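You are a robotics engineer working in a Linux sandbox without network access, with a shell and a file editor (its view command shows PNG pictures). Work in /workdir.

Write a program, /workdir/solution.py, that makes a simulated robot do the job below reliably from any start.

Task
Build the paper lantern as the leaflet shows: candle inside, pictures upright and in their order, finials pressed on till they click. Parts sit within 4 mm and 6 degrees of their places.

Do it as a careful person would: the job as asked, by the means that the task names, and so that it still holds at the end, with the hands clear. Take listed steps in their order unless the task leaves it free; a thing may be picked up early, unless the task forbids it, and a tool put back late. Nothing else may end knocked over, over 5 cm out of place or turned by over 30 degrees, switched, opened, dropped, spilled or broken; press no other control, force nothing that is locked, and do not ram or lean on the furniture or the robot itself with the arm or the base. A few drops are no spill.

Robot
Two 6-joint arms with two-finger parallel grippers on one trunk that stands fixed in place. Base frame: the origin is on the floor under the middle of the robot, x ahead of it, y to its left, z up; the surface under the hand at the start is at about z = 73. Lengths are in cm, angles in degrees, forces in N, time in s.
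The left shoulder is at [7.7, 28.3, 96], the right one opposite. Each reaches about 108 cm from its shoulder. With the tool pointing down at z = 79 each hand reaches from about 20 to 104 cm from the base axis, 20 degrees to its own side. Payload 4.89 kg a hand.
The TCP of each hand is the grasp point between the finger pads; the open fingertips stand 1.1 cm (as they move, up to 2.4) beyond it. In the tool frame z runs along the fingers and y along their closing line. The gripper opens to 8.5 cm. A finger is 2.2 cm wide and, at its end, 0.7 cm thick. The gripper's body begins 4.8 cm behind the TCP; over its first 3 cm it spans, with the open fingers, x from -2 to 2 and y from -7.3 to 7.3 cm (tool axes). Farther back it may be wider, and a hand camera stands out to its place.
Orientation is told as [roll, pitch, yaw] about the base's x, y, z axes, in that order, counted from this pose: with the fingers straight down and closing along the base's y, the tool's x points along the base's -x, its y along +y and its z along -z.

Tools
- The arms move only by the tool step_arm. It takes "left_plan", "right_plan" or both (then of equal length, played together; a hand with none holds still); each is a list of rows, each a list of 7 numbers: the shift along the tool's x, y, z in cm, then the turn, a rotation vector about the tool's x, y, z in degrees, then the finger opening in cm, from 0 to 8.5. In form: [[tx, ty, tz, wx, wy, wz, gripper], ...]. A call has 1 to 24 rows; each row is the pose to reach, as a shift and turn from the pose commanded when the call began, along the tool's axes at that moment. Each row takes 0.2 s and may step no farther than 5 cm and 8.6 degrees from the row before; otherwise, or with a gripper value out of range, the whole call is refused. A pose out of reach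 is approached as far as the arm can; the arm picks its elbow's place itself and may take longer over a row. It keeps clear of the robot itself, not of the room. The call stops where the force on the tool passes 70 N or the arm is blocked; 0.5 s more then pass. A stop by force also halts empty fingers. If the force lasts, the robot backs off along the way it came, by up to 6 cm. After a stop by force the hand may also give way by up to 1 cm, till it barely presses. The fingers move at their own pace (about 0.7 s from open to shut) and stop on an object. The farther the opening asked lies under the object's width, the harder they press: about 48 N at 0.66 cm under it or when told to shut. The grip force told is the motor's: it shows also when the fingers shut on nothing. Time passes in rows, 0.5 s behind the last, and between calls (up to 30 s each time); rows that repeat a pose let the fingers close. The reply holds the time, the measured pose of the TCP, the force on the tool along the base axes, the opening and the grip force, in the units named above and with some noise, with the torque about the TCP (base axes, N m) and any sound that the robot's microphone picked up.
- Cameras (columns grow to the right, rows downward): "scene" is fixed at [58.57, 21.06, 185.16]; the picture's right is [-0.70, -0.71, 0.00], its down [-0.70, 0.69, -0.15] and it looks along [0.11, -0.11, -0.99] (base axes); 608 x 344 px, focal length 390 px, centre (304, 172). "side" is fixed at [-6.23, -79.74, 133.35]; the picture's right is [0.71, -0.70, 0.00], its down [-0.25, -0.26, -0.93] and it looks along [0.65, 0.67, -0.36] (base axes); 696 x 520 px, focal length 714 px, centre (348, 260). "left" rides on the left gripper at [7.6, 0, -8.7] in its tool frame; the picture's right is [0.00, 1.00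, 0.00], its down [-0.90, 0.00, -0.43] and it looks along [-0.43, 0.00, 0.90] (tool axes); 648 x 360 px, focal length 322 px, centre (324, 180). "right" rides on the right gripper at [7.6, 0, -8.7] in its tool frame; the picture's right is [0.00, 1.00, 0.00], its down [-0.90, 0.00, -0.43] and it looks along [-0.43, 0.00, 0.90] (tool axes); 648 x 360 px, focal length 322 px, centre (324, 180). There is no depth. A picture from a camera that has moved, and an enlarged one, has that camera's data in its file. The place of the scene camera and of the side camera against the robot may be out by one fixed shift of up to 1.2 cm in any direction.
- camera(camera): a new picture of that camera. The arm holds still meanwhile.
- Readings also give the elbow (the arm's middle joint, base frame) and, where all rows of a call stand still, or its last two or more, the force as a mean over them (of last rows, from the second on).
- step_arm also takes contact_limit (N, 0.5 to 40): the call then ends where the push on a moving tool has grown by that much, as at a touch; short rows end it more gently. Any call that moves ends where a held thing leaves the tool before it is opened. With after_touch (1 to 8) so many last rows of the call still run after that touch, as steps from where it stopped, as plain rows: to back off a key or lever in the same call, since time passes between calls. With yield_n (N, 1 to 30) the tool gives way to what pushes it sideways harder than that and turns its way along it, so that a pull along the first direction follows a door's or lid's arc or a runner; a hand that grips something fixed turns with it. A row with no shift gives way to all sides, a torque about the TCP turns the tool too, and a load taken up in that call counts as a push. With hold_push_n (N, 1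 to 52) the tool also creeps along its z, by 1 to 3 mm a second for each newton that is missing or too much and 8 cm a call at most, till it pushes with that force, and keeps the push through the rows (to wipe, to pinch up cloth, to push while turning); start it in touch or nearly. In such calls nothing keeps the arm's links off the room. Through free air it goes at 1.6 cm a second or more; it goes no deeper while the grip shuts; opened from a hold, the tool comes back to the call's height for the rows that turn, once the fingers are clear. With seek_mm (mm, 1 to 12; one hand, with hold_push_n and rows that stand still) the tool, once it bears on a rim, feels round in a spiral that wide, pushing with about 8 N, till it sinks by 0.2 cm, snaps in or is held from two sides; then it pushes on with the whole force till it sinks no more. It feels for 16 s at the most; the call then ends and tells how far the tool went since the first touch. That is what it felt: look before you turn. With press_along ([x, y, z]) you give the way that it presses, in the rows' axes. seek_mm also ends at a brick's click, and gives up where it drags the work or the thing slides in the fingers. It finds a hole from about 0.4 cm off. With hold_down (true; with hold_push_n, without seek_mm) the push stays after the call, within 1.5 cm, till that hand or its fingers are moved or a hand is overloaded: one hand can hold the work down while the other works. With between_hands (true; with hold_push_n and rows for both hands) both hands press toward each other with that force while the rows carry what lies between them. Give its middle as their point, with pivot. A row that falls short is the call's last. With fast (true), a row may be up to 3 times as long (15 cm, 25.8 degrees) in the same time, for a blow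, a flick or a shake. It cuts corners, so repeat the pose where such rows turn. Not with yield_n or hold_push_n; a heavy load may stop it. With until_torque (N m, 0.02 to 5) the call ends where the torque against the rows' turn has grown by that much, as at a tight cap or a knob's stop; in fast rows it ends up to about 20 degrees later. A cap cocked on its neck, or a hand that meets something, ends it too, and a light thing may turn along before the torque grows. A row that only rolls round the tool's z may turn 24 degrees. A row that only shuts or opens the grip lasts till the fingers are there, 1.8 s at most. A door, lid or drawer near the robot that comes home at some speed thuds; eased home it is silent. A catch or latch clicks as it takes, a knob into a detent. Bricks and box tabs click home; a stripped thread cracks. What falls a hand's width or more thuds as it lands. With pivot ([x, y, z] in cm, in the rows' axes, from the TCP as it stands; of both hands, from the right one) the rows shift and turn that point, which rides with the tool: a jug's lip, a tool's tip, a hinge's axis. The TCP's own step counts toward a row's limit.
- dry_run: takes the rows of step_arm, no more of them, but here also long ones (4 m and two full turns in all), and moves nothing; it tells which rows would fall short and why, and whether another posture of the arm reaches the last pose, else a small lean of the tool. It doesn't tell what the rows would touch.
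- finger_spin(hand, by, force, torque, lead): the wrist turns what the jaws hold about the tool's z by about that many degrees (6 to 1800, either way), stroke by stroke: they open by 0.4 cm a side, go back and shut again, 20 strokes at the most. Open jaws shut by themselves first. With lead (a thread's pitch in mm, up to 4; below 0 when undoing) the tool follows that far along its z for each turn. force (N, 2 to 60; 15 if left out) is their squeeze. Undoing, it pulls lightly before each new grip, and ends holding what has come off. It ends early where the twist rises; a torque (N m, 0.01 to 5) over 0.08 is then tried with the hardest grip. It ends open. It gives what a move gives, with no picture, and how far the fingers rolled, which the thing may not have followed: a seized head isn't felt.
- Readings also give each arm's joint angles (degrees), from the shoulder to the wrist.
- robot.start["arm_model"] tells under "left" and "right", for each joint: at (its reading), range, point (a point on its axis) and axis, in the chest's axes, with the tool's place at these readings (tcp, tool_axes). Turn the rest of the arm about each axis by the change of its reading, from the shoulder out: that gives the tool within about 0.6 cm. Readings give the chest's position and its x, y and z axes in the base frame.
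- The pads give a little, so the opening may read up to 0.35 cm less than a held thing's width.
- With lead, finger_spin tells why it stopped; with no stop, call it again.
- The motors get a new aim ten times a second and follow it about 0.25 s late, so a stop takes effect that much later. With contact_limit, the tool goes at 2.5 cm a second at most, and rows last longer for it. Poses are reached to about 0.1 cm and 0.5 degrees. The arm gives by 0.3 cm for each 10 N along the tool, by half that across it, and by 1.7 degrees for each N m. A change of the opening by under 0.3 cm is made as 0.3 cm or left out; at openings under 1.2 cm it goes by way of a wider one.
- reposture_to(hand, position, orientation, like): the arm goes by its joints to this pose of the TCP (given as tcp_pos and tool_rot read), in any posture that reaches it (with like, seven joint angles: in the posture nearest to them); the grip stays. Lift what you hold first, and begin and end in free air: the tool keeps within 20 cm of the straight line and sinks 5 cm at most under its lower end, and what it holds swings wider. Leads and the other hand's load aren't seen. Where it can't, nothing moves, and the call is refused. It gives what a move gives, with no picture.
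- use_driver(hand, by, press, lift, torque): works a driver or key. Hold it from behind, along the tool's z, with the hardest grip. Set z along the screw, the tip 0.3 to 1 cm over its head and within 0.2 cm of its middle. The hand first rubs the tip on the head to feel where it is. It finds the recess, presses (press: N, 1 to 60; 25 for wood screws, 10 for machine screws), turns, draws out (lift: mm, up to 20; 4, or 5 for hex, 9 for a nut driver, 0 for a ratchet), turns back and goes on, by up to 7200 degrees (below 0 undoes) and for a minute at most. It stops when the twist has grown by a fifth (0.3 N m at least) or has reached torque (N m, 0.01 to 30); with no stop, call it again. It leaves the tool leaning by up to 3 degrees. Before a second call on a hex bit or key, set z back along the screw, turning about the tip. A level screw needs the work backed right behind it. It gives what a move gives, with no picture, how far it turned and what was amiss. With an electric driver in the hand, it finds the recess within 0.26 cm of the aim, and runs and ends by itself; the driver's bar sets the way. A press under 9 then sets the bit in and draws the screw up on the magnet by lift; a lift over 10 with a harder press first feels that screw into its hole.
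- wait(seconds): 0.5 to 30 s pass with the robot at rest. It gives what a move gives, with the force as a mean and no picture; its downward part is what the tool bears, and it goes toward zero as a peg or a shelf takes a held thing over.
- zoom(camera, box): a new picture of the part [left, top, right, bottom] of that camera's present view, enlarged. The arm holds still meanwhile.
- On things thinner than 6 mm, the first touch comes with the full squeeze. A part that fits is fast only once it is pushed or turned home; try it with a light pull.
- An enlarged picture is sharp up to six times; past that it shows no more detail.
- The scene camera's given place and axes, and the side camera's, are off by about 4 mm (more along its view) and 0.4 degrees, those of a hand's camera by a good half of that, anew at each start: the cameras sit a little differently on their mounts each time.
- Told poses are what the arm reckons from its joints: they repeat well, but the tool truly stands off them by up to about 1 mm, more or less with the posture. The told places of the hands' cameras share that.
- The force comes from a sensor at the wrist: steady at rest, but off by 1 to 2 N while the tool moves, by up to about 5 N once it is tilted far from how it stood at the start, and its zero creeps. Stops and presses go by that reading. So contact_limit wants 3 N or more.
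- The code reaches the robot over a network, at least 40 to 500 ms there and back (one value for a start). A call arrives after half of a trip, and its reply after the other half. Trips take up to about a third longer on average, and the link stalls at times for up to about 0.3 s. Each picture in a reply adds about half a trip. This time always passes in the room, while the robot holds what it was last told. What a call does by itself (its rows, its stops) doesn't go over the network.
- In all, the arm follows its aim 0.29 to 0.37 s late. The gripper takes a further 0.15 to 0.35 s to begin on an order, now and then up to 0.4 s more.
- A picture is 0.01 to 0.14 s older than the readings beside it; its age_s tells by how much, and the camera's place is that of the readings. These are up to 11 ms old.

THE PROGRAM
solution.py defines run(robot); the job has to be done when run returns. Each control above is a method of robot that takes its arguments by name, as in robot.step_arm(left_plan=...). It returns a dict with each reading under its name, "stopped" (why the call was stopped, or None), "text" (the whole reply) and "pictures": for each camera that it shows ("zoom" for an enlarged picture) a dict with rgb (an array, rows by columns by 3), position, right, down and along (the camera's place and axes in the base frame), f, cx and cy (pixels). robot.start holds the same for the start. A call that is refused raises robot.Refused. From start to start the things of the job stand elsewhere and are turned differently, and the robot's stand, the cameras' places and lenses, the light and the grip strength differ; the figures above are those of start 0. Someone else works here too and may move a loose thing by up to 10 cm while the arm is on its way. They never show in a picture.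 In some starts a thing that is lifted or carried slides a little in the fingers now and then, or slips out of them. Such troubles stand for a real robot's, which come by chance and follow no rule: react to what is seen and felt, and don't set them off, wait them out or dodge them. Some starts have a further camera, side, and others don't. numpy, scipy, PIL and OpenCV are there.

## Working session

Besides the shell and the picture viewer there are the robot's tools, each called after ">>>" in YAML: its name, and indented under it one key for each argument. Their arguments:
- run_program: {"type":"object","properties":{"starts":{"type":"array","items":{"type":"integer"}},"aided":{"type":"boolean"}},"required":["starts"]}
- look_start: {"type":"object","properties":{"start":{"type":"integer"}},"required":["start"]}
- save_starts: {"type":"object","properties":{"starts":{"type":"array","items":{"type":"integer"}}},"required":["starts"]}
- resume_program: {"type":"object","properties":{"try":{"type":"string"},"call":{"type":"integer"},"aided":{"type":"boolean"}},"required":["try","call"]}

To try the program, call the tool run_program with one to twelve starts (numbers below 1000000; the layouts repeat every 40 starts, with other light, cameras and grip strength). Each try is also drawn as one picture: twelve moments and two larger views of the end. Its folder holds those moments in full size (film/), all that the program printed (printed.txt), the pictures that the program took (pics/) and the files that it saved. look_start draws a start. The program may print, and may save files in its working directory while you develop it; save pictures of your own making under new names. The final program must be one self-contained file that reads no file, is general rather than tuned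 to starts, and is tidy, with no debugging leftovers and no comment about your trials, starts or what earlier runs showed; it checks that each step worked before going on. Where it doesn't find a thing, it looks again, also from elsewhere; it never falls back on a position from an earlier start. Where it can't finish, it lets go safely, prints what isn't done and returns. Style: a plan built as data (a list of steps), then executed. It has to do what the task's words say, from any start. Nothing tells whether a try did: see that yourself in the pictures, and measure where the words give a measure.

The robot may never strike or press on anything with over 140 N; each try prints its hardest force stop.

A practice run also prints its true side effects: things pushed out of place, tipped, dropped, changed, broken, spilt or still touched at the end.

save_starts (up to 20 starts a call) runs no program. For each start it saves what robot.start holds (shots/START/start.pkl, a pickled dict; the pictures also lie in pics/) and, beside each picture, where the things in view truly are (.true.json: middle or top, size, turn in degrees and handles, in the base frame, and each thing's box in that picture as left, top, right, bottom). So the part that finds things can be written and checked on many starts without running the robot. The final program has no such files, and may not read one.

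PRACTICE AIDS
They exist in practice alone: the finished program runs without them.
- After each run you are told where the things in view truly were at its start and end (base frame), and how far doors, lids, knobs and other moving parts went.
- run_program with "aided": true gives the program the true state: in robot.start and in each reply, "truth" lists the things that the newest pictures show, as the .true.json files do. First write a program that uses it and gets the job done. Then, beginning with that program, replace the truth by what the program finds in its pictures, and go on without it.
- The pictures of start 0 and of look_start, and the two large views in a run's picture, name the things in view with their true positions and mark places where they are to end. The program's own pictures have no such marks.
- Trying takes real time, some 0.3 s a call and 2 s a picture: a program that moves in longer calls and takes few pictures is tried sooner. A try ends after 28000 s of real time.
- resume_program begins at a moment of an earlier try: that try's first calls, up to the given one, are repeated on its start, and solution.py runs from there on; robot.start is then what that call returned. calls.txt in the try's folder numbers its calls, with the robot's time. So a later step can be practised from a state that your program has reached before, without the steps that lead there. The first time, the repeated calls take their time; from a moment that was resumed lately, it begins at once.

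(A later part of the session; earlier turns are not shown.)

```bash
cd /workdir; cat src/d_arms.py src/e_survey.py
```

```text
# ---------------------------------------------------------------- moving an arm

class Trouble(Exception):
    """Something has not worked."""


class Lost(Trouble):
    """A part is not where it should be: it has been moved, or has left the fingers."""


WIDE_OPEN, ROW_SHIFT, ROW_TURN, CALL_ROWS = 8.5, 4.5, 8.0, 21


class Arm:
    """One arm: what it last told, what it holds, and its simple moves."""

    def __init__(self, robot, side):
        self.robot, self.side, self.mount, self.jaws = robot, side, np.eye(4), WIDE_OPEN
        self.held = self.grip = None
        self.width = 0.0
        self.read(robot.start)

    def read(self, reply):
        axes = Rotation.from_euler("xyz", reply[self.side + "_tool_rot"], degrees=True).as_matrix()
        self.T = pose(reply[self.side + "_tcp_pos"], axes) @ FINGERS_DOWN
        self.joints = np.delete(reply[self.side + "_joint angles"], 2)
        self.opening = float(np.clip(reply[self.side + "_opening"], 0, WIDE_OPEN))
        self.force, self.text = np.array(reply[self.side + "_wrist_force"]), reply.get("text", "")
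        if self.held:
            self.held.T = self.T @ self.grip
            if self.opening < 0.5 * self.width:
                part, self.held = self.held, None
                raise Lost(f"the {part.name} has left the fingers")

    def take(self, part):
        self.held, self.grip, self.width = part, inverse(self.T) @ part.T, self.opening

    def balls(self, T=None):
        """The arm and its hand as balls, as they stand or with the tool at T."""
        joints = self.joints if T is None else joints_for(self.side, T)
        hand = moved_balls(self.T if T is None else T, hand_balls(round(self.opening, 1)))
        return hand if joints is None else np.vstack([hand, forward(self.side, joints)[1]])

    def play(self, poses, jaws=None, **options):
        """Goes through the poses; gives why the arm stopped before the last of them, or None."""
        self.jaws, start = self.jaws if jaws is None else jaws, self.T
        for k in range(0, len(poses), CALL_ROWS):
            some = poses[k:k + CALL_ROWS]
            rows = [[*map(float, difference(start, T)), float(self.jaws)] for T in some]
            reply = self.robot.step_arm(**{self.side + "_plan": rows}, **options)
            self.read(reply)
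            if reply["stopped"]:
                return reply["stopped"]
            if "hold_push_n" not in options and apart(some[-1], self.T)[0] > 1.5:
                return "fell short"
            start = some[-1]
        return None

    def line(self, T, jaws=None, step=ROW_SHIFT, settle=1, **options):
        return self.play(between(self.T, T, step) + [T] * settle, jaws, **options)

    def set_jaws(self, jaws):
        self.play([self.T] * 2, jaws)

    def follow(self, route, jaws=None):
        """Moves by straight lines in the joints through each posture of the route."""
        poses = [self.T]
        for a, b in zip(route, route[1:]):
            fine = [forward(self.side, q)[0] for q in np.linspace(a, b, 2 + int(2 * np.abs(b - a).max()))]
            for before, T in zip(fine, fine[1:]):
                shift, angle = apart(poses[-1], T)
                if shift > ROW_SHIFT or angle > ROW_TURN:
                    poses.append(before)
            poses.append(fine[-1])
        return self.play(poses[1:] + poses[-1:], jaws)


def between(A, B, step=ROW_SHIFT):
    """Poses on the straight way from A to B, without A."""
    six = difference(A, B)
    count = max(1, math.ceil(max(np.linalg.norm(six[:3]) / step, np.linalg.norm(six[3:]) / min(ROW_TURN, 6 * step))))
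    return [A @ nudge(six * k / count) for k in range(1, count + 1)]


# ---------------------------------------------------------------- the room to move in

TRAVEL_MARGIN, ARM_MARGIN = 1.6, 3.5
PARKED = {"left": hand_pose((50, 48, 113), 0), "right": hand_pose((50, -48, 113), 0)}


@functools.lru_cache(64)
def padded_hand(opening):
    """The hand's balls, grown by the room that each needs: least at the fingertips."""
    balls = hand_balls(opening).copy()
    balls[:, 3] += np.clip(0.06 * (fingertip(opening) - balls[:, 2]), 0.03, 0.7)
    return balls


class Room:
    """Tells how much room an arm has among some things, and beside the other arm."""

    def __init__(self, side, things, other_arm, load=None):
        self.side, self.solids, self.other_arm, self.load = side, Solids(things), other_arm, load

    def around(self, joints, opening):
        T, links = forward(self.side, joints)
        balls = [moved_balls(T, padded_hand(round(opening, 1))), links + [0, 0, 0, 1.5]]
        balls = np.vstack(balls if self.load is None else balls + [moved_balls(T, self.load)])
        return min(self.solids.gap(balls), ball_gap(balls, self.other_arm) - ARM_MARGIN + TRAVEL_MARGIN)

    def at(self, T, opening):
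        joints = joints_for(self.side, T)
        return -9.0 if joints is None else self.around(joints, opening)

    def passable(self, a, b, opening):
        """Whether the straight way in the joints keeps its margin, or as much of it as its ends have."""
        length = np.abs(b - a) @ [1.6, 1.6, 1.2, 0.8, 0.7, 0.3]
        first, last = (self.around(q, opening) - 0.15 for q in (a, b))
        done = 0.5
        while done < length:
            gap = self.around(a + (b - a) * done / length, opening)
            if gap < min(TRAVEL_MARGIN, first + 0.1 * done, last + 0.1 * (length - done)):
                return False
            done += max(1.0, gap)
        return True

    def stopovers(self, joints, opening):
        """The posture itself, and clear ones above, behind and beside it."""
        T = forward(self.side, joints)[0]
        back = unit((apply(MIRROR[self.side], SHOULDER) - T[:3, 3]) * (X + Y))
        shifts = [up * Z + flat for up in (5, 10, 16, 24, 0)
                  for flat in (0 * back, 10 * back, 24 * back, 14 * cross(Z, back), -14 * cross(Z, back))]
        found = [joints_for(self.side, pose(shift) @ T) for shift in shifts if shift.any()]
        return [joints] + [q for q in found if q is not None and self.around(q, opening) > TRAVEL_MARGIN]

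    def route(self, start, goal, opening):
        """The shortest clear way by up to two stopovers, as a list of postures, or None."""
        if self.passable(start, goal, opening):
            return [start, goal]
        firsts = [q for q in self.stopovers(start, opening) if self.passable(start, q, opening)]
        lasts = [q for q in self.stopovers(goal, opening) if self.passable(q, goal, opening)]
        routes = [[start, a, b, goal] for a in firsts for b in lasts]
        routes.sort(key=lambda route: np.linalg.norm(np.diff(route, axis=0) * [3, 3, 2, 1, 1, 0.5], axis=1).sum())
        for route in routes[:200]:
            if self.passable(route[1], route[2], opening):
                return [q for k, q in enumerate(route) if k == 0 or q is not route[k - 1]]
        return None


def fixed(name, *solids):
    return Thing(name, Shape(solids), np.eye(4))


class Bench:
    """Both arms and all that is known to stand on the table."""

    def __init__(self, robot):
        self.robot = robot
        self.left, self.right = self.arms = Arm(robot, "left"), Arm(robot, "right")
        self.bounds = [fixed("unseen things", block((56, 200), (-150, 150), (0, 96)), block((95, 200), (-150, 150), (0, 101)))]
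        self.things, self.built = [], []

    def named(self, name):
        return [thing for thing in self.things if thing.name == name]

    def besides(self, things):
        return [thing for thing in self.things if thing not in things]

    def other(self, arm):
        return self.right if arm is self.left else self.left

    def room(self, arm, without=(), alone=False):
        """The room for this arm with its load; when alone, without it and with the other arm parked."""
        other = self.other(arm)
        load = moved_balls(arm.grip, arm.held.shape.balls) if arm.held and not alone else None
        return Room(arm.side, self.bounds + self.besides([arm.held, *without]),
                    other.balls(PARKED[other.side] if alone else None), load)

    def travel(self, arm, T, jaws=None):
        """Takes the hand to T by a clear way."""
        goal, other = joints_for(arm.side, T), self.other(arm)
        if goal is None:
            raise Trouble(f"the {arm.side} hand does not reach its goal")
        for _ in range(3):
            if apart(arm.T, T)[0] < 0.4 and apart(arm.T, T)[1] < 1.5:
                return
            room, opening = self.room(arm), max(arm.opening, jaws or 0)
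            in_the_way = ball_gap(arm.balls(T), other.balls()) < ARM_MARGIN
            route = None if in_the_way else room.route(arm.joints, goal, opening)
            if route is not None:
                arm.follow(route, jaws)
            elif not other.held and T is not PARKED[arm.side]:
                self.park(other)
        if apart(arm.T, T)[0] > 1.0:
            raise Trouble(f"the {arm.side} hand has no clear way")

    def park(self, arm):
        self.travel(arm, PARKED[arm.side])

    def picture(self, arm, points=None, margin=0.0):
        """A picture from this hand; given points, enlarged to them and a margin around them."""
        balls = np.vstack([each.balls() for each in self.arms])
        if points is None:
            return Picture(arm, self.robot.camera(camera=arm.side)["pictures"][arm.side], arm.T[:3, 3], balls)
        seen = apply(inverse(arm.T @ CAMERA @ arm.mount), np.reshape(points, (-1, 3)))
        depth = np.maximum(seen[:, 2:], 2.0)
        uv, pad = VIEW_SIZE / 2 + VIEW_FOCAL * seen[:, :2] / depth, VIEW_FOCAL * margin / depth
        low, high = np.clip((uv - pad).min(0), 0, VIEW_SIZE), np.clip((uv + pad).max(0), 0, VIEW_SIZE)
        half = VIEW_SIZE / 2 * np.clip(((high - low) / VIEW_SIZE).max(), 1 / 6, 1)
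        middle = np.clip((low + high) / 2, half, VIEW_SIZE - half)
        reply = self.robot.zoom(camera=arm.side, box=[*map(float, middle - half), *map(float, middle + half)])
        return Picture(arm, reply["pictures"]["zoom"], arm.T[:3, 3], balls)

    def viewpoints(self, arm, points, elevations, distances, merit, keep_off=None):
        """Clear poses of the hand from which its camera sees the points, the best by merit(sight) first."""
        points = np.reshape(points, (-1, 3))
        middle, room, solids, found = points.mean(0), self.room(arm), Solids(self.things), []
        other_arm = self.other(arm).balls()
        if keep_off is not None:
            room.other_arm = np.vstack([room.other_arm, keep_off])
        for heading, elevation, distance, camera_up in itertools.product(range(0, 360, 15), elevations, distances, (0, 1)):
            T = view_pose(middle, heading, elevation, distance, camera_up)
            joints = joints_for(arm.side, T)
            if joints is not None and room.around(joints, WIDE_OPEN) > TRAVEL_MARGIN + 1:
                eye = (T @ CAMERA)[:3, 3]
                fronts = points + 1.5 * unit(eye - points)
                hidden = np.mean(solids.hide(fronts, eye) | balls_hide(other_arm, fronts, eye))
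                effort = np.abs(joints - arm.joints).sum() / 1500 + distance / 100 + strain(joints) / 5
                found.append((merit(unit(middle - eye)) - 2 * hidden - effort, T))
        return [T for _, T in sorted(found, key=lambda pair: -pair[0])]

    def look_at(self, arm, points, elevations=(50, 65, 80), distances=(28, 36, 46), merit=lambda sight: 0, keep_off=None):
        """Takes the hand to where its camera sees the points well; tells whether it got there."""
        for T in self.viewpoints(arm, points, elevations, distances, merit, keep_off)[:6]:
            route = self.room(arm).route(arm.joints, joints_for(arm.side, T), WIDE_OPEN)
            if route is not None and arm.follow(route, WIDE_OPEN) is None:
                return True
        return False


def view_pose(point, heading, elevation, distance, camera_up):
    """The hand's pose that shows the point a little above the middle of the picture, clear of the fingers."""
    aim = math.degrees(math.asin(CAMERA_SINE)) - 10
    H = hand_pose((0, 0, 0), heading + 180, elevation - 90 - aim) if camera_up else \
        hand_pose((0, 0, 0), heading, 90 - elevation - aim)
    sight = direction(heading) * math.cos(math.radians(elevation)) - Z * math.sin(math.radians(elevation))
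    return pose(point - distance * sight - (H @ CAMERA)[:3, 3]) @ H


def strain(joints):
    """Zero for an easy posture; it grows towards one as a joint comes near its end."""
    spare = np.minimum(joints - JOINT_RANGE[:, 0], JOINT_RANGE[:, 1] - joints)
    return float(np.sum(np.maximum(1 - spare / 18, 0) ** 2))


# ---------------------------------------------------------------- finding the parts

WORK_AREA = (56, 110, -62, 85)
PICTURES = {"plum": (0.7, -0.5, -0.1), "orchid": (-0.6, 0.6, 0.0), "chrysanthemum": (0.5, 0.4, -0.9),
            "bamboo": (-0.5, -0.1, 0.8)}
FLAT_SPREAD, FLAT_SEARCH = (1, 1, 0.2, 0, 0, 3), (0.7, 0.7, 0, 0, 0, 3)


def on_table(x=0.0, y=0.0, height=0.0, yaw=0.0):
    return upright((x, y, TABLE + height), yaw)


LYING_FINIAL = on_table(-FINIAL_LENGTH / 2, 0, 0.2 + FINIAL_RADIUS) @ turn(Y, 90)
SOUGHT = {
    "plinth": ([Thing("plinth", PLINTH, on_table())], np.arange(-45, 45, 3)),
    "stand": ([Thing("stand", STAND, on_table())] + [Thing("post", POST, on_table(0, y, 0.5)) for y in (-9, -3, 3, 9)],
              np.arange(-16, 17, 2)),
    "rack": ([Thing("rack", RACK, on_table())]
             + [Thing(name, shape, on_table(x, y, TRAY_FLOOR, 90)) for x in (0, 4, 8, 12)
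                for name, shape, y in (("panel", PANEL, 0), ("strip", STRIP, -12.8))], np.arange(-24, 25, 2)),
    "frame": ([Thing("frame", FRAME, on_table(height=1.4))], np.arange(-45, 45, 3)),
    "lid": ([Thing("lid", LID, on_table(height=0.2))], [0]),
    "holder": ([Thing("holder", HOLDER, on_table(height=0.2))], [0]),
    "candle": ([Thing("candle", CANDLE, on_table(height=0.2))], [0]),
    "finial": ([Thing("finial", FINIAL, LYING_FINIAL)], np.arange(0, 360, 30)),
}


def overview(bench, round_number):
    """Pictures of the whole table; each round takes them from other places."""
    x, sideways, height, lean = ((60, 0, 115, 12), (66, 10, 118, 0), (56, -9, 112, 20))[round_number]
    pictures = []
    for arm, places in ((bench.right, (-6, -30)), (bench.left, (16, 38, 60))):
        bench.park(bench.other(arm))
        for y in places:
            bench.travel(arm, hand_pose((x, y + sideways, height), 0, lean), WIDE_OPEN)
            pictures.append(bench.picture(arm))
    return pictures


def find_large(bench, pictures, name, area):
    """Finds a large thing, with what stands in it, in the overview; takes more pictures if need be."""
    things, yaws = SOUGHT[name]
    for round_number in range(3):
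        if len(pictures) <= 5 * round_number:
            pictures += overview(bench, round_number)
        bodies = [Body(placed(things, place), place @ on_table(), FLAT_SPREAD, FLAT_SEARCH)
                  for place, merit in likely_places(pictures, things, bench.things, area, yaws, 0.35, 2) if merit > 0.12]
        for body in bodies:
            fit(pictures, [body], bench.things)
        for body in sorted(bodies, key=lambda body: -body.agreement):
            if body.agreement > 0.4:
                body.accept()
                bench.things += body.things
                return body.things[0]
    raise Trouble(f"the {name} was not found")


def tune_cameras(bench, plinth):
    """Looks at the plinth from all round with each hand, to learn how the cameras sit."""
    for _ in range(2):
        pictures = []
        for arm in (bench.left, bench.right):
            bench.park(bench.other(arm))
            out = unit((plinth.middle() - apply(MIRROR[arm.side], SHOULDER)) * (X + Y))
            for angle, elevation in ((0, 50), (75, 80), (150, 80), (-75, 80), (-40, 55)):
                sight = apply(turn(Z, angle), out)
                heading = math.degrees(math.atan2(sight[1], sight[0]))
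                poses = [view_pose(plinth.middle(), heading, elevation + tip, distance, 0)
                         for tip in (0, 15, 30) for distance in (42, 48)]
                clear = [T for T in poses if bench.room(arm).at(T, WIDE_OPEN) > TRAVEL_MARGIN]
                if clear:
                    bench.travel(arm, clear[0])
                    pictures.append(bench.picture(arm, plinth.corners(), 1.0))
        settle_on(pictures[-2:], bench, plinth)
        misses = calibrate(pictures, plinth, bench.besides([plinth]))
        if len(misses) >= 6 and max(misses) < 0.1:
            return
    raise Trouble("the views of the plinth do not agree")


def settle_on(pictures, bench, thing, reach=1.2):
    """Corrects the place of a thing that stands flat; tells whether the pictures show it there."""
    body = Body([thing], pose(thing.middle()), FLAT_SPREAD, (reach, reach, 0, 0, 0, 4))
    fit(pictures, [body], bench.besides([thing]))
    if body.agreement > 0.5:
        body.accept()
    return body.agreement > 0.5


def find_bin(bench, pictures):
    """Marks the largest pink thing, a bin with its contents, as something to keep clear of."""
    xs, ys = np.arange(50, 115, 0.5), np.arange(-70, 110, 0.5)
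    grid = np.stack(np.meshgrid(xs, ys, [TABLE + 1], indexing="ij"), -1)[:, :, 0]
    votes = np.zeros((2, len(xs), len(ys)))
    for picture in pictures:
        uv = np.clip(picture.pixels(grid), -9, 9999).astype(np.float32)
        free = cv2.remap(picture.free(bench.things), uv[..., 0], uv[..., 1], cv2.INTER_NEAREST) > 0
        red, green, blue = np.moveaxis(cv2.GaussianBlur(picture.colours(grid), (0, 0), 1) + 4, -1, 0)
        tint = red * blue / green ** 2
        pink = tint > 1.35 * np.median(tint[free & (grid[..., 0] > 72) & (grid[..., 0] < 92)])
        votes += [free & pink, free]
    pink = cv2.morphologyEx((votes[0] > 0.6 * votes[1]).astype(np.uint8), cv2.MORPH_OPEN, np.ones((3, 3)))
    count, labels, stats, _ = cv2.connectedComponentsWithStats(pink)
    if count > 1 and stats[1:, cv2.CC_STAT_AREA].max() > 400:
        points = grid[labels == 1 + stats[1:, cv2.CC_STAT_AREA].argmax()]
        (x, y), (far_x, far_y) = points[:, :2].min(0) - 0.5, points[:, :2].max(0) + 0.5
        bench.things.append(fixed("bin", block((x, far_x), (y, far_y + 10), (TABLE, TABLE + 7.5)),
                                  block((x + 3, far_x - 3), (y + 2, far_y + 10), (TABLE, TABLE + 12))))


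def name_panels(bench):
    """Tells the four pictures apart by the colour of their paper."""
    panels, colours = bench.named("panel"), []
    tops = np.array([apply(panel.T, (x, 0, PANEL_HEIGHT - 1.5)) for panel in panels for x in (-4, 4)])
    bench.park(bench.left)
    bench.look_at(bench.right, tops, (50, 58), merit=lambda sight: 2 * abs(sight @ panels[0].T[:3, 1]))
    picture = bench.picture(bench.right, tops, 4.0)
    for panel in panels:
        face = 0.3 * np.sign((picture.eye() - panel.middle()) @ panel.T[:3, 1])
        points = apply(panel.T, list(itertools.product(np.linspace(-3.6, 3.6, 12), [face], np.linspace(6, 12.2, 14))))
        points = points[picture.covers(points) & ~Solids(bench.besides([panel])).hide(points, picture.eye(), 0.25)]
        if len(points) < 10:
            raise Trouble("a panel's picture is hidden")
        colours.append(np.log(np.median(picture.colours(points[None])[0], axis=0) + 4))
    tints = np.array(colours) - np.mean(colours, axis=0)
    tints = unit(tints - tints.mean(1, keepdims=True))
    names = max(itertools.permutations(PICTURES), key=lambda names: np.sum(tints * [PICTURES[name] for name in names]))
    for panel, name in zip(panels, names):
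        panel.name = name + " panel"


def floor_under(bench, point):
    """The height of the table or tray under the point."""
    trays = Solids(bench.named("stand") + bench.named("rack"))
    return TABLE + TRAY_FLOOR * (trays.gap(np.array([[point[0], point[1], TABLE + 0.1, 0]])) < 0)


def set_down(bench, thing):
    """Puts the thing at the height at which it rests on the table or tray."""
    lowest = min(apply(thing.T, outline(solid))[:, 2].min() for solid in thing.shape.solids)
    thing.T = raised(thing.T, floor_under(bench, thing.middle()) - lowest)


def confirm_small(bench, arm, pictures, guess):
    """Checks a guess of a small part on an enlarged picture; gives the part as found, or None."""
    set_down(bench, guess)
    close = bench.picture(arm, guess.corners(), 2.0)
    bodies = []
    for angle in (0, 60, 120, 180, 240, 300) if guess.shape is FINIAL else (0,):
        frame = pose(guess.middle())
        turned = placed([guess], frame @ turn(Z, angle) @ inverse(frame))
        bodies.append(Body(turned, frame, (1, 1, 0.1, 0, 0, 20), (0.7, 0.7, 0, 0, 0, 30 * (guess.shape is FINIAL))))
        fit([close], bodies[-1:], bench.things)
    best = max(bodies, key=lambda body: body.agreement)
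    return best.placed()[0] if best.agreement > 0.55 else None


def find_small(bench, wanted, area):
    """Finds the small parts that the list names, looking from other places while some are missing."""
    wanted, arm, pictures = list(wanted), bench.left, []
    bench.park(bench.right)
    middle = np.array([np.mean(area[:2]), np.mean(area[2:]), TABLE])
    for shift, heading, elevation, distance in ((0, 0, 75, 44), (12, -30, 70, 40), (-14, 30, 70, 40), (-30, 0, 70, 46),
                                                (0, 0, 55, 40), (-50, 0, 65, 50)):
        T = view_pose(middle + shift * Y, heading, elevation, distance, 0)
        if bench.room(arm).at(T, WIDE_OPEN) < TRAVEL_MARGIN:
            continue
        bench.travel(arm, T, WIDE_OPEN)
        pictures.append(bench.picture(arm))
        if shift < -20:
            area = (area[0], area[1], area[2] + shift, area[3])
        for name in dict.fromkeys(wanted):
            things, yaws = SOUGHT[name]
            for place, merit in likely_places(pictures[-2:], things, bench.things, area, yaws, 0.2, wanted.count(name) + 1):
                guess = placed(things, place)[0]
                if name in wanted and merit > 0.12 and pictures[-1].covers(guess.corners()).all():
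                    found = confirm_small(bench, arm, pictures, guess)
                    if found:
                        bench.things.append(found)
                        wanted.remove(name)
        if not wanted:
            return
    raise Trouble("not found: " + ", ".join(wanted))


def survey(bench):
    """Finds all parts and what stands round them."""
    pictures = []
    plinth = find_large(bench, pictures, "plinth", (60, 105, -35, 45))
    tune_cameras(bench, plinth)
    y = plinth.T[1, 3]
    stand = find_large(bench, pictures, "stand", (75, 112, y + 10, y + 60))
    rack = find_large(bench, pictures, "rack", (56, 90, y - 55, y - 8))
    x, y, _ = rack.middle()
    find_large(bench, pictures, "frame", (x - 12, x + 24, y - 22, y + 16))
    find_bin(bench, pictures)
    front, back = min(stand.corners()[:, 0].min(), rack.corners()[:, 0].min()), stand.T[0, 3] + 6
    leaflet = block((back, 200), (-150, 150), (0, 101))
    bench.front = front
    bench.bounds = [fixed("table", block((front - 5, 200), (-150, 150), (0, TABLE + 9)), leaflet)]
    y = stand.T[1, 3]
    find_small(bench, ["lid", "holder", "candle"] + 4 * ["finial"], (front - 3, back - 3, y - 32, y + 24))
    bench.bounds = [fixed("table", block((front - 5, 200), (-150, 150), (0, TABLE)), leaflet)]
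    name_panels(bench)
```

```bash
cd /workdir; cat src/f_holds.py src/g_joining.py src/h_plan.py
```

```text
# ---------------------------------------------------------------- choosing a grip

PAD_HALF, STAND_OFF = 1.1, 6.5


class Hold:
    """A way to grip a part: the tool's pose in the part's frame, set by where the fingertips end."""

    def __init__(self, tips, width, opening, cost=0.0):
        self.T, self.width, self.opening, self.cost = tips @ pose(-fingertip(width) * Z), width, opening, cost

    def backed_off(self, T, distance=STAND_OFF):
        """Where the open hand stands before it takes this hold at T, or after it lets go."""
        upward = abs(T[2, 2]) > 0.8 and self.width < 1
        return raised(T, distance) if upward else T @ pose(-distance * Z)


def tips_at(point, yaw, lean, beyond):
    return hand_pose(point, yaw, lean) @ pose(beyond * Z)


def sine(degrees):
    return abs(math.sin(math.radians(degrees)))


def round_holds(height, lowest, width, opening, leans):
    """Holds from all round at this height, with the fingers no lower than lowest."""
    return [Hold(tips_at(height * Z, yaw, lean, (height - lowest - PAD_HALF * sine(lean)) / sine(90 - lean)),
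                 width, opening, abs(lean - 12) / 60) for yaw in range(0, 360, 20) for lean in leans]


def pane_holds(height, depth):
    return [Hold(tips_at((x, 0, height - 0.3), yaw, lean, depth), 0.5, 2.2, abs(lean) / 50 + abs(x) / 6)
            for x in (0, -1.2, 1.2, -2.4, 2.4) for yaw in (0, 180) for lean in (0, -12, 12, -24, 24, -34, 34)]


def finial_holds():
    """Slanting holds that stay clear of the table under a lying finial, and of the frame under a standing one."""
    return [Hold(hand_pose(direction(yaw) * np.sign(lean) * (FINIAL_RADIUS - 0.15 - PAD_HALF * sine(90 - lean))
                           + (0.3 + PAD_HALF * sine(lean)) * Z, yaw, lean), 1.8, opening, cost + (4 - opening) / 2)
            for yaw in (0, 180) for opening in (4.0, 2.9)
            for lean, cost in ((-72, 0), (-60, 0.1), (-48, 0.6), (72, 0.4), (60, 0.4), (48, 0.8))]


HOLDS = {
    HOLDER: round_holds(1.7, 0.95, 5.0, 7.0, (0, 12, 24)),
    CANDLE: round_holds(4.8, 3.0, 3.8, 6.0, (0, 15, 30, 42)),
    LID: round_holds(2.7, 1.4, 1.8, 4.0, (0, 15, 30)),
    POST: [Hold(tips_at(height * Z, yaw, lean, 1.7), 1.8, 3.6, abs(height - 11.5) / 8 + abs(lean - 45) / 60)
           for yaw in (0, 90, 180, 270) for height in (11.5, 14, 16.5) for lean in (45, 55, 68)],
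    PANEL: pane_holds(PANEL_HEIGHT, 1.5),
    STRIP: pane_holds(STRIP_HEIGHT, 1.0),
    FRAME: [Hold(turn(Z, side) @ tips_at((0, 5.42, 0.5), yaw, lean, (0.42 - PAD_HALF * sine(lean)) / sine(90 - lean)),
                 4.15, 6.0, abs(lean) / 20) for side in (0, 90, 180, 270) for yaw in (0, 180) for lean in (0, -12, 12)],
    FINIAL: finial_holds(),
}
LIFT = {POST: 4.5, PANEL: 5.0}


def lift_of(part):
    return LIFT.get(part.shape, 4.0)


def visit_cost(room, hold, T, lift):
    """What it costs to stand at T with this hold, rise by lift and come or go open; None if there is no room."""
    joints = joints_for(room.side, T)
    if joints is None or room.around(joints, hold.opening) < 0 or room.around(joints, hold.width) < 0:
        return None
    way = [(hold.backed_off(T, distance), hold.opening) for distance in (STAND_OFF, 4, 2, 1)]
    way += [(raised(T, height), hold.width) for height in np.linspace(lift, 1, math.ceil(lift / 2.5))]
    gaps = []
    for at, opening in way:
        gaps.append(room.at(at, opening))
        if gaps[-1] < 0:
            return None
    return (1.5 * max(1 - min(gaps), 0) + strain(joints) + strain(joints_for(room.side, raised(T, lift)))
            + abs(joints[5]) / 400)


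Move = collections.namedtuple("Move", "cost arm hold turn")


def choose_move(bench, part, homes, rise, holds, arms):
    """The best arm, hold and one of the homes (poses by their turn) for bringing the part there, or None."""
    picks, moves = [], []
    for arm in arms:
        room = bench.room(arm, [part], alone=True)
        for hold in holds:
            cost = visit_cost(room, hold, part.T @ hold.T, lift_of(part))
            if cost is not None:
                picks.append((cost + hold.cost + 0.8 * (arm is not arms[0]), arm, hold, room))
    for cost, arm, hold, room in sorted(picks, key=lambda pick: pick[0]):
        if moves and cost > min(move.cost for move in moves) - 0.3:
            break
        start = joints_for(arm.side, part.T @ hold.T)
        for key, home in homes.items():
            more = visit_cost(room, hold, home @ hold.T, rise)
            if more is not None:
                effort = np.abs(joints_for(arm.side, home @ hold.T) - start).sum() / 600
                moves.append(Move(cost + more + effort, arm, hold, key))
    return min(moves, key=lambda move: move.cost, default=None)


# ---------------------------------------------------------------- seats

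ANY_TURN, QUARTER_TURNS, HALF_TURNS = range(0, 360, 15), (0, 90, 180, 270), (0, 180)
SIDES = [turn(Z, 90 * k) @ upright((0, PITCH, 0)) for k in range(4)]


class Seat:
    """Where a part belongs on a base, and how far above that it first meets its guides."""

    def __init__(self, base, offset, entry, turns, guides=(), clear=None):
        self.base, self.offset, self.entry, self.turns = base, offset, entry, turns
        self.guides, self.clear = list(guides) or [base], clear or entry

    def home(self, angle=0):
        return self.base.T @ self.offset @ turn(Z, angle)

    def mouth(self, angle=0):
        return raised(self.home(angle), self.entry)

    def landmarks(self):
        """Points round the mouth that the cameras have to see."""
        return apply(self.mouth(), [(1, 0, 0), (0, 1, 0), (-1, 0, 0), (0, -1, 0)])


class PostsSeat(Seat):
    """A seat between or on posts, whose tops may stand a little off their places."""

    def tops(self):
        return np.array([apply(post.T, POST_TOP * Z) for post in self.guides])

    def mouth(self, angle=0):
        tops, plain = self.tops(), Seat.mouth(self, angle)
        feet = np.array([apply(self.base.T, (*min(CORNERS, key=lambda corner: np.linalg.norm(
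            apply(inverse(self.base.T), top)[:2] - corner)), 0)) for top in tops])
        a, b = feet - feet.mean(0), tops - tops.mean(0)
        twist = math.degrees(math.atan2(np.cross(a, b)[:, 2].sum(), (a * b)[:, :2].sum()))
        return pose([*tops.mean(0)[:2], plain[2, 3]], turn(Z, twist)[:3, :3] @ plain[:3, :3])

    def landmarks(self):
        return np.vstack([self.tops() + height * Z for height in (-1, 2)])


class PinSeat(Seat):
    """A finial's seat on the frame, round the pin of a post."""

    def home(self, angle=0):
        pin, frame = apply(self.guides[0].T, (POST_TOP + 1.5) * Z), self.base.T
        return upright((pin[0], pin[1], frame[2, 3] + 1.0), angle)


# ---------------------------------------------------------------- picking up

def standing_body(part, reach):
    """How a part that stands or lies on the table may differ from where it is thought to be."""
    if part.shape is POST:
        return Body([part], part.T, (0.4, 0.4, 0.05, 1, 1, 2), (reach / 2, reach / 2, 0, 0, 0, 3))
    if part.shape in (PANEL, STRIP):
        return Body([part], part.T, (0.5, 0.3, 0.05, 1.5, 0, 1.5), (reach, reach / 2, 0, 0, 0, 2))
    twist = {FINIAL: 20, FRAME: 4, PLINTH: 4}.get(part.shape, 0)
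    return Body([part], pose(part.middle()), (1, 1, 0.05, 0, 0, twist), (reach, reach, 0, 0, 0, twist))


def reach_for(bench, arm, part, hold):
    """Brings the open hand round the part, after a last look at where it is."""
    for _ in range(3):
        bench.travel(arm, hold.backed_off(part.T @ hold.T), min(WIDE_OPEN, hold.opening + 2.5))
        body, before = standing_body(part, 0.8), part.T
        fit([bench.picture(arm, part.corners(), 1.5)], [body], bench.besides([part]))
        if body.agreement < 0.45:
            raise Lost(f"the {part.name} is not where it was")
        body.accept()
        if apart(before @ hold.T, part.T @ hold.T)[0] < 0.6:
            break
    T = part.T @ hold.T
    arm.line(hold.backed_off(T), hold.opening, settle=2)
    if arm.line(hold.backed_off(T, 2.5), step=1.5, settle=0) or arm.line(T, step=0.4, contact_limit=7):
        arm.line(hold.backed_off(T))
        raise Lost(f"the fingers met something on their way to the {part.name}")


def pick_up(bench, arm, part, hold):
    reach_for(bench, arm, part, hold)
    arm.set_jaws(0)
    if abs(arm.opening - hold.width + 0.1) > 0.4:
        let_go(arm, hold)
        raise Lost(f"the {part.name} was not gripped")
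    arm.take(part)
    arm.grip[1, 3] -= apply(arm.grip, apply(hold.T, np.zeros(3)))[1]
    if arm.line(raised(arm.T, lift_of(part)), step=0.6, contact_limit=20):
        raise Trouble(f"the {part.name} is stuck")


def let_go(arm, hold):
    arm.held = None
    arm.set_jaws(hold.opening)
    arm.line(hold.backed_off(arm.T), step=1.5, settle=0)


# ---------------------------------------------------------------- joining

def held_body(arm, first):
    """How the part in the fingers may differ from where it is thought to be: mostly along the pads."""
    frame = arm.T @ pose((fingertip(arm.width) - 1) * Z)
    search = (0.7, 0.15, 0.9, 1, 7, 1) if first else (0.3, 0.05, 0.3, 0, 2, 0)
    if arm.held.shape in (FRAME, FINIAL):
        search = np.add(search, (0, 0, 0, 3, 0, 3))
    return Body([arm.held], frame, (0.5, 0.1, 0.5, 1.5, 5, 1.5), search)


def guide_body(guide):
    if guide.shape is POST:
        return Body([guide], guide.T @ pose(Z), (0.06, 0.06, 0.05, 1, 1, 1), (0, 0, 0, 1.5, 1.5, 0))
    return Body([guide], guide.T, (0.3, 0.3, 0.05, 0.1, 0.1, 0.5 * (guide.shape in (PLINTH, FRAME))), (0.3, 0.3, 0, 0, 0, 0))


def lantern_body(bench, reach=0.8):
    plinth = bench.built[0]
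    return Body(bench.built, plinth.T, (1, 1, 0.03, 0, 0, 3), (reach, reach, 0, 0, 0, 3))


def check_lantern(bench, arm):
    """Corrects the place of all that is built so far."""
    body = lantern_body(bench)
    fit([bench.picture(arm, bench.built[0].corners(), 2.0)], [body], bench.besides(bench.built))
    if body.agreement > 0.4:
        body.accept()
    return body.agreement > 0.4


def foot_of(part):
    corners = part.shape.corners
    return apply(part.T, np.c_[corners[:, :2], np.minimum(corners[:, 2], 2.5)])


def watch(bench, arm, seat, hold):
    """Takes the other hand to where it sees the held part and its seat from a new side."""
    part, observer = arm.held, bench.other(arm)
    points = np.vstack([foot_of(part), seat.landmarks()])
    own = unit((points.mean(0) - (arm.T @ CAMERA)[:3, 3]) * (X + Y))
    down = raised(arm.T, seat.home()[2, 3] - part.T[2, 3])
    keep_off = np.vstack([arm.balls(down), arm.balls(hold.backed_off(down))])

    def merit(sight):
        return min(abs(cross(own, unit(sight * (X + Y)))[2]), 0.85) * 2 - abs(sight[2]) / 2

    elevations = (14, 22, 32) if part.shape is FRAME else (22, 34, 48)
    if not bench.look_at(observer, points, elevations, (26, 34, 44), merit, keep_off):
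        raise Trouble(f"the {part.name} cannot be watched")


def measure(bench, arm, seat, first):
    """Finds the held part and the guides of its seat in both hands' pictures."""
    part, observer = arm.held, bench.other(arm)
    points = np.vstack([foot_of(part), seat.landmarks()])
    pictures = [bench.picture(each, points, 1.5 if first else 0.8) for each in (arm, observer)]
    if part.shape in (POST, PANEL, CANDLE) and first:
        pictures.append(bench.picture(observer, np.vstack([points, part.corners()]), 1.5))
    bodies = [held_body(arm, first)] + [guide_body(guide) for guide in seat.guides]
    fit(pictures, bodies, bench.besides([part] + seat.guides))
    if bodies[0].agreement < 0.35:
        raise Trouble(f"the {part.name} in the fingers was not made out")
    for body in bodies:
        if body.agreement > 0.3:
            body.accept()
    arm.grip = inverse(arm.T) @ part.T


def bring(arm, T, **options):
    """Moves the held part to T."""
    return arm.line(T @ inverse(arm.grip), **options)


def nearest_turn(part, seat, angle):
    """The turn in its seat that asks least of a round part, and the planned one for others."""
    if seat.turns is not ANY_TURN:
        return angle
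    relative = inverse(seat.home()) @ part.T
    return math.degrees(math.atan2(relative[1, 0] - relative[0, 1], relative[0, 0] + relative[1, 1]))


def line_up(bench, arm, seat, angle):
    """Measures and corrects till the part hangs straight over its seat."""
    part = arm.held
    for look in range(5):
        measure(bench, arm, seat, look == 0)
        angle = nearest_turn(part, seat, angle)
        target = raised(seat.mouth(angle), seat.clear - seat.entry + 0.5)
        shift, twist = apart(part.T, target)
        bring(arm, target, step=0.5)
        if look and shift < 0.15 and twist < 1.0:
            break
    return angle


def lower(arm, seat, angle):
    """Feels the part down into its seat; gives how far it has stayed above it."""
    mouth, home = seat.mouth(angle), seat.home(angle)
    stages = [(raised(mouth, 0.3), 0.4, 4), (raised(mouth, -min(0.6, seat.entry / 2)), 0.08, 5)]
    if seat.entry > 1.5:
        stages.append((raised(home, 0.45), 0.4, 8))
    for T, step, limit in stages + [(raised(home, -0.25), 0.08, 6)]:
        if arm.held.T[2, 3] - T[2, 3] > 0.25 and bring(arm, T, step=step, settle=0, contact_limit=limit):
            break
    return arm.held.T[2, 3] - home[2, 3]


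def join(bench, part, seat, arms):
    """Picks the part up and sets it into its seat."""
    move = choose_move(bench, part, {angle: seat.home(angle) for angle in seat.turns}, seat.clear + 2,
                       HOLDS[part.shape], arms)
    if move is None:
        raise Trouble(f"there is no way to bring the {part.name} to its seat")
    arm, hold, angle = move.arm, move.hold, move.turn
    bench.park(bench.other(arm))
    pick_up(bench, arm, part, hold)
    bench.travel(arm, raised(seat.home(angle), seat.clear + 1.8) @ inverse(arm.grip))
    watch(bench, arm, seat, hold)
    check_lantern(bench, bench.other(arm))
    for _ in range(4):
        angle = line_up(bench, arm, seat, angle)
        if lower(arm, seat, angle) < 0.3:
            break
        bring(arm, raised(arm.held.T, seat.home()[2, 3] + seat.clear + 0.8 - arm.held.T[2, 3]), step=0.6)
    else:
        raise Trouble(f"the {part.name} does not go in")
    if part.shape is FINIAL:
        arm.play([arm.T] * 8, hold_push_n=45, press_along=list(map(float, -arm.T[2, :3])))
    let_go(arm, hold)
    part.T = seat.home(angle)
    bench.built.append(part)
    body = Body([part], part.T, (0.3, 0.3, 0.3, 1, 1, 1), (0.2, 0.2, 0.5, 0, 0, 0))
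    fit([bench.picture(bench.other(arm), part.corners(), 1.5)], [body], bench.besides([part]))


# ---------------------------------------------------------------- the steps of the leaflet

RING_HOLDS = [Hold(hand_pose((0, 0, DECK + 0.12), yaw), 6.0, 8.2) for yaw in range(0, 360, 15)]


def working_places(bench, plinth):
    """Free places for the plinth, the best first: near the right arm, with a corner towards it."""
    shoulder = apply(MIRROR["right"], SHOULDER)
    around = Solids(bench.besides([plinth]))
    panels = Solids([thing for thing in bench.things if thing.shape is PANEL])
    rim = np.array([(*point, 0.3) for point in PLINTH.edges[:, :3]]) - [0, 0, 0.6, 0]
    places = []
    for x, y in itertools.product(np.arange(bench.front + 9.5, plinth.T[0, 3] + 3), plinth.T[1, 3] + np.arange(-16, 12)):
        radial = math.degrees(math.atan2(y - shoulder[1], x - shoulder[0]))
        twist = (radial - yaw_of(plinth.T)) % 90 - 45
        T = upright((x, y, plinth.T[2, 3]), yaw_of(plinth.T) + twist)
        if panels.gap(np.array([[x, y, TABLE + 8, 0]])) > 15:
            places.append((math.hypot(x - shoulder[0], y - shoulder[1]) + 0.1 * apart(plinth.T, T)[0], T))
    start = min(around.gap(moved_balls(plinth.T, rim)), 1.0)
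    for _, T in sorted(places, key=lambda place: place[0]):
        gaps = [around.gap(moved_balls(at, rim)) for at in between(plinth.T, T, 1.0)]
        if min(gaps) > start - 0.2 and gaps[-1] > 1.5:
            yield T


def set_plinth(bench):
    """Slides the plinth by its ring to where both hands reach over the lantern."""
    plinth = bench.named("plinth")[0]
    bench.built = [plinth]
    for place in itertools.islice(working_places(bench, plinth), 5):
        move = choose_move(bench, plinth, {0: place}, 3, RING_HOLDS, (bench.right, bench.left))
        if move:
            bench.park(bench.other(move.arm))
            reach_for(bench, move.arm, plinth, move.hold)
            move.arm.set_jaws(0)
            move.arm.take(plinth)
            bring(move.arm, pose((*place[:2, 3], plinth.T[2, 3]), place[:3, :3]), step=0.7)
            let_go(move.arm, move.hold)
            bench.look_at(move.arm, plinth.corners())
            if not check_lantern(bench, move.arm):
                raise Lost("the plinth was not found after it was slid")
            return


def loose(bench, name):
    return [thing for thing in bench.named(name) if thing not in bench.built]


def corner_posts(bench, points):
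    posts = [thing for thing in bench.built if thing.shape is POST]
    return [min(posts, key=lambda post: np.linalg.norm(post.T[:2, 3] - point[:2])) for point in points]


def far_first(bench, side, offsets):
    shoulder, plinth = apply(MIRROR[side], SHOULDER), bench.built[0]
    return sorted(offsets, key=lambda offset: -np.linalg.norm((plinth.T @ offset)[:2, 3] - shoulder[:2]))


def side_of(bench, number):
    """The sides of the plinth counted anticlockwise from above, so that 0 and 1 face the right arm."""
    plinth = bench.built[0]
    towards = apply(inverse(plinth.T), apply(MIRROR["right"], SHOULDER))
    first = max(range(4), key=lambda k: (SIDES[k][:3, 3] + SIDES[(k + 1) % 4][:3, 3]) @ towards)
    return SIDES[(first + number) % 4]


def groove_seat(bench, number, height):
    plinth, side = bench.built[0], side_of(bench, number)
    posts = corner_posts(bench, apply(plinth.T @ side, [(-PITCH, 0, 0), (PITCH, 0, 0)]))
    entry = POST_TOP - TENON - height
    return PostsSeat(plinth, raised(side, DECK + height), entry, HALF_TURNS, posts, entry + PIN_TOP - POST_TOP)


def fit_holder(bench):
    join(bench, loose(bench, "holder")[0], Seat(bench.built[0], pose(DECK * Z), 0.7, ANY_TURN), bench.arms)


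def fit_candle(bench):
    join(bench, loose(bench, "candle")[0], Seat(bench.named("holder")[0], pose(0.5 * Z), 1.7, ANY_TURN), bench.arms)


def fit_post(bench, number):
    if number == 0:
        bench.sockets = far_first(bench, "left", [pose((x, y, DECK - TENON)) for x, y in CORNERS])
    post = min(loose(bench, "post"), key=lambda post: post.T[1, 3])
    join(bench, post, Seat(bench.built[0], bench.sockets[number], TENON, QUARTER_TURNS), bench.arms)


def fit_panel(bench, name, number):
    join(bench, loose(bench, name + " panel")[0], groove_seat(bench, number, 0), bench.arms[::-1])


def fit_strip(bench, number):
    strip = min(loose(bench, "strip"), key=lambda strip: strip.T[0, 3])
    join(bench, strip, groove_seat(bench, number, PANEL_HEIGHT), bench.arms[::-1])


def fit_frame(bench):
    posts = [thing for thing in bench.built if thing.shape is POST]
    seat = PostsSeat(bench.built[0], pose((DECK + POST_TOP - TENON) * Z), PIN_TOP - POST_TOP, QUARTER_TURNS, posts)
    join(bench, loose(bench, "frame")[0], seat, bench.arms[::-1])


def fit_finial(bench, number):
    post = corner_posts(bench, [(bench.built[0].T @ bench.sockets[number])[:3, 3]])
    join(bench, loose(bench, "finial")[0], PinSeat(bench.named("frame")[0], None, 1.2, ANY_TURN, post), bench.arms)


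def fit_lid(bench):
    join(bench, loose(bench, "lid")[0], Seat(bench.named("frame")[0], pose((1 - LID_PLUG) * Z), LID_PLUG, ANY_TURN),
         bench.arms)


PLAN = [
    ("find the parts", survey, ()),
    ("set the plinth", set_plinth, ()),
    ("holder into the ring", fit_holder, ()),
    ("candle into the holder", fit_candle, ()),
    *[(f"post {k + 1}", fit_post, (k,)) for k in range(4)],
    *[(f"{name} panel", fit_panel, (name, side))
      for name, side in (("bamboo", 3), ("chrysanthemum", 2), ("orchid", 1), ("plum", 0))],
    *[(f"lattice strip {k + 1}", fit_strip, (3 - k,)) for k in range(4)],
    ("top frame", fit_frame, ()),
    *[(f"finial {k + 1}", fit_finial, (k,)) for k in range(4)],
    ("lid", fit_lid, ()),
]
```

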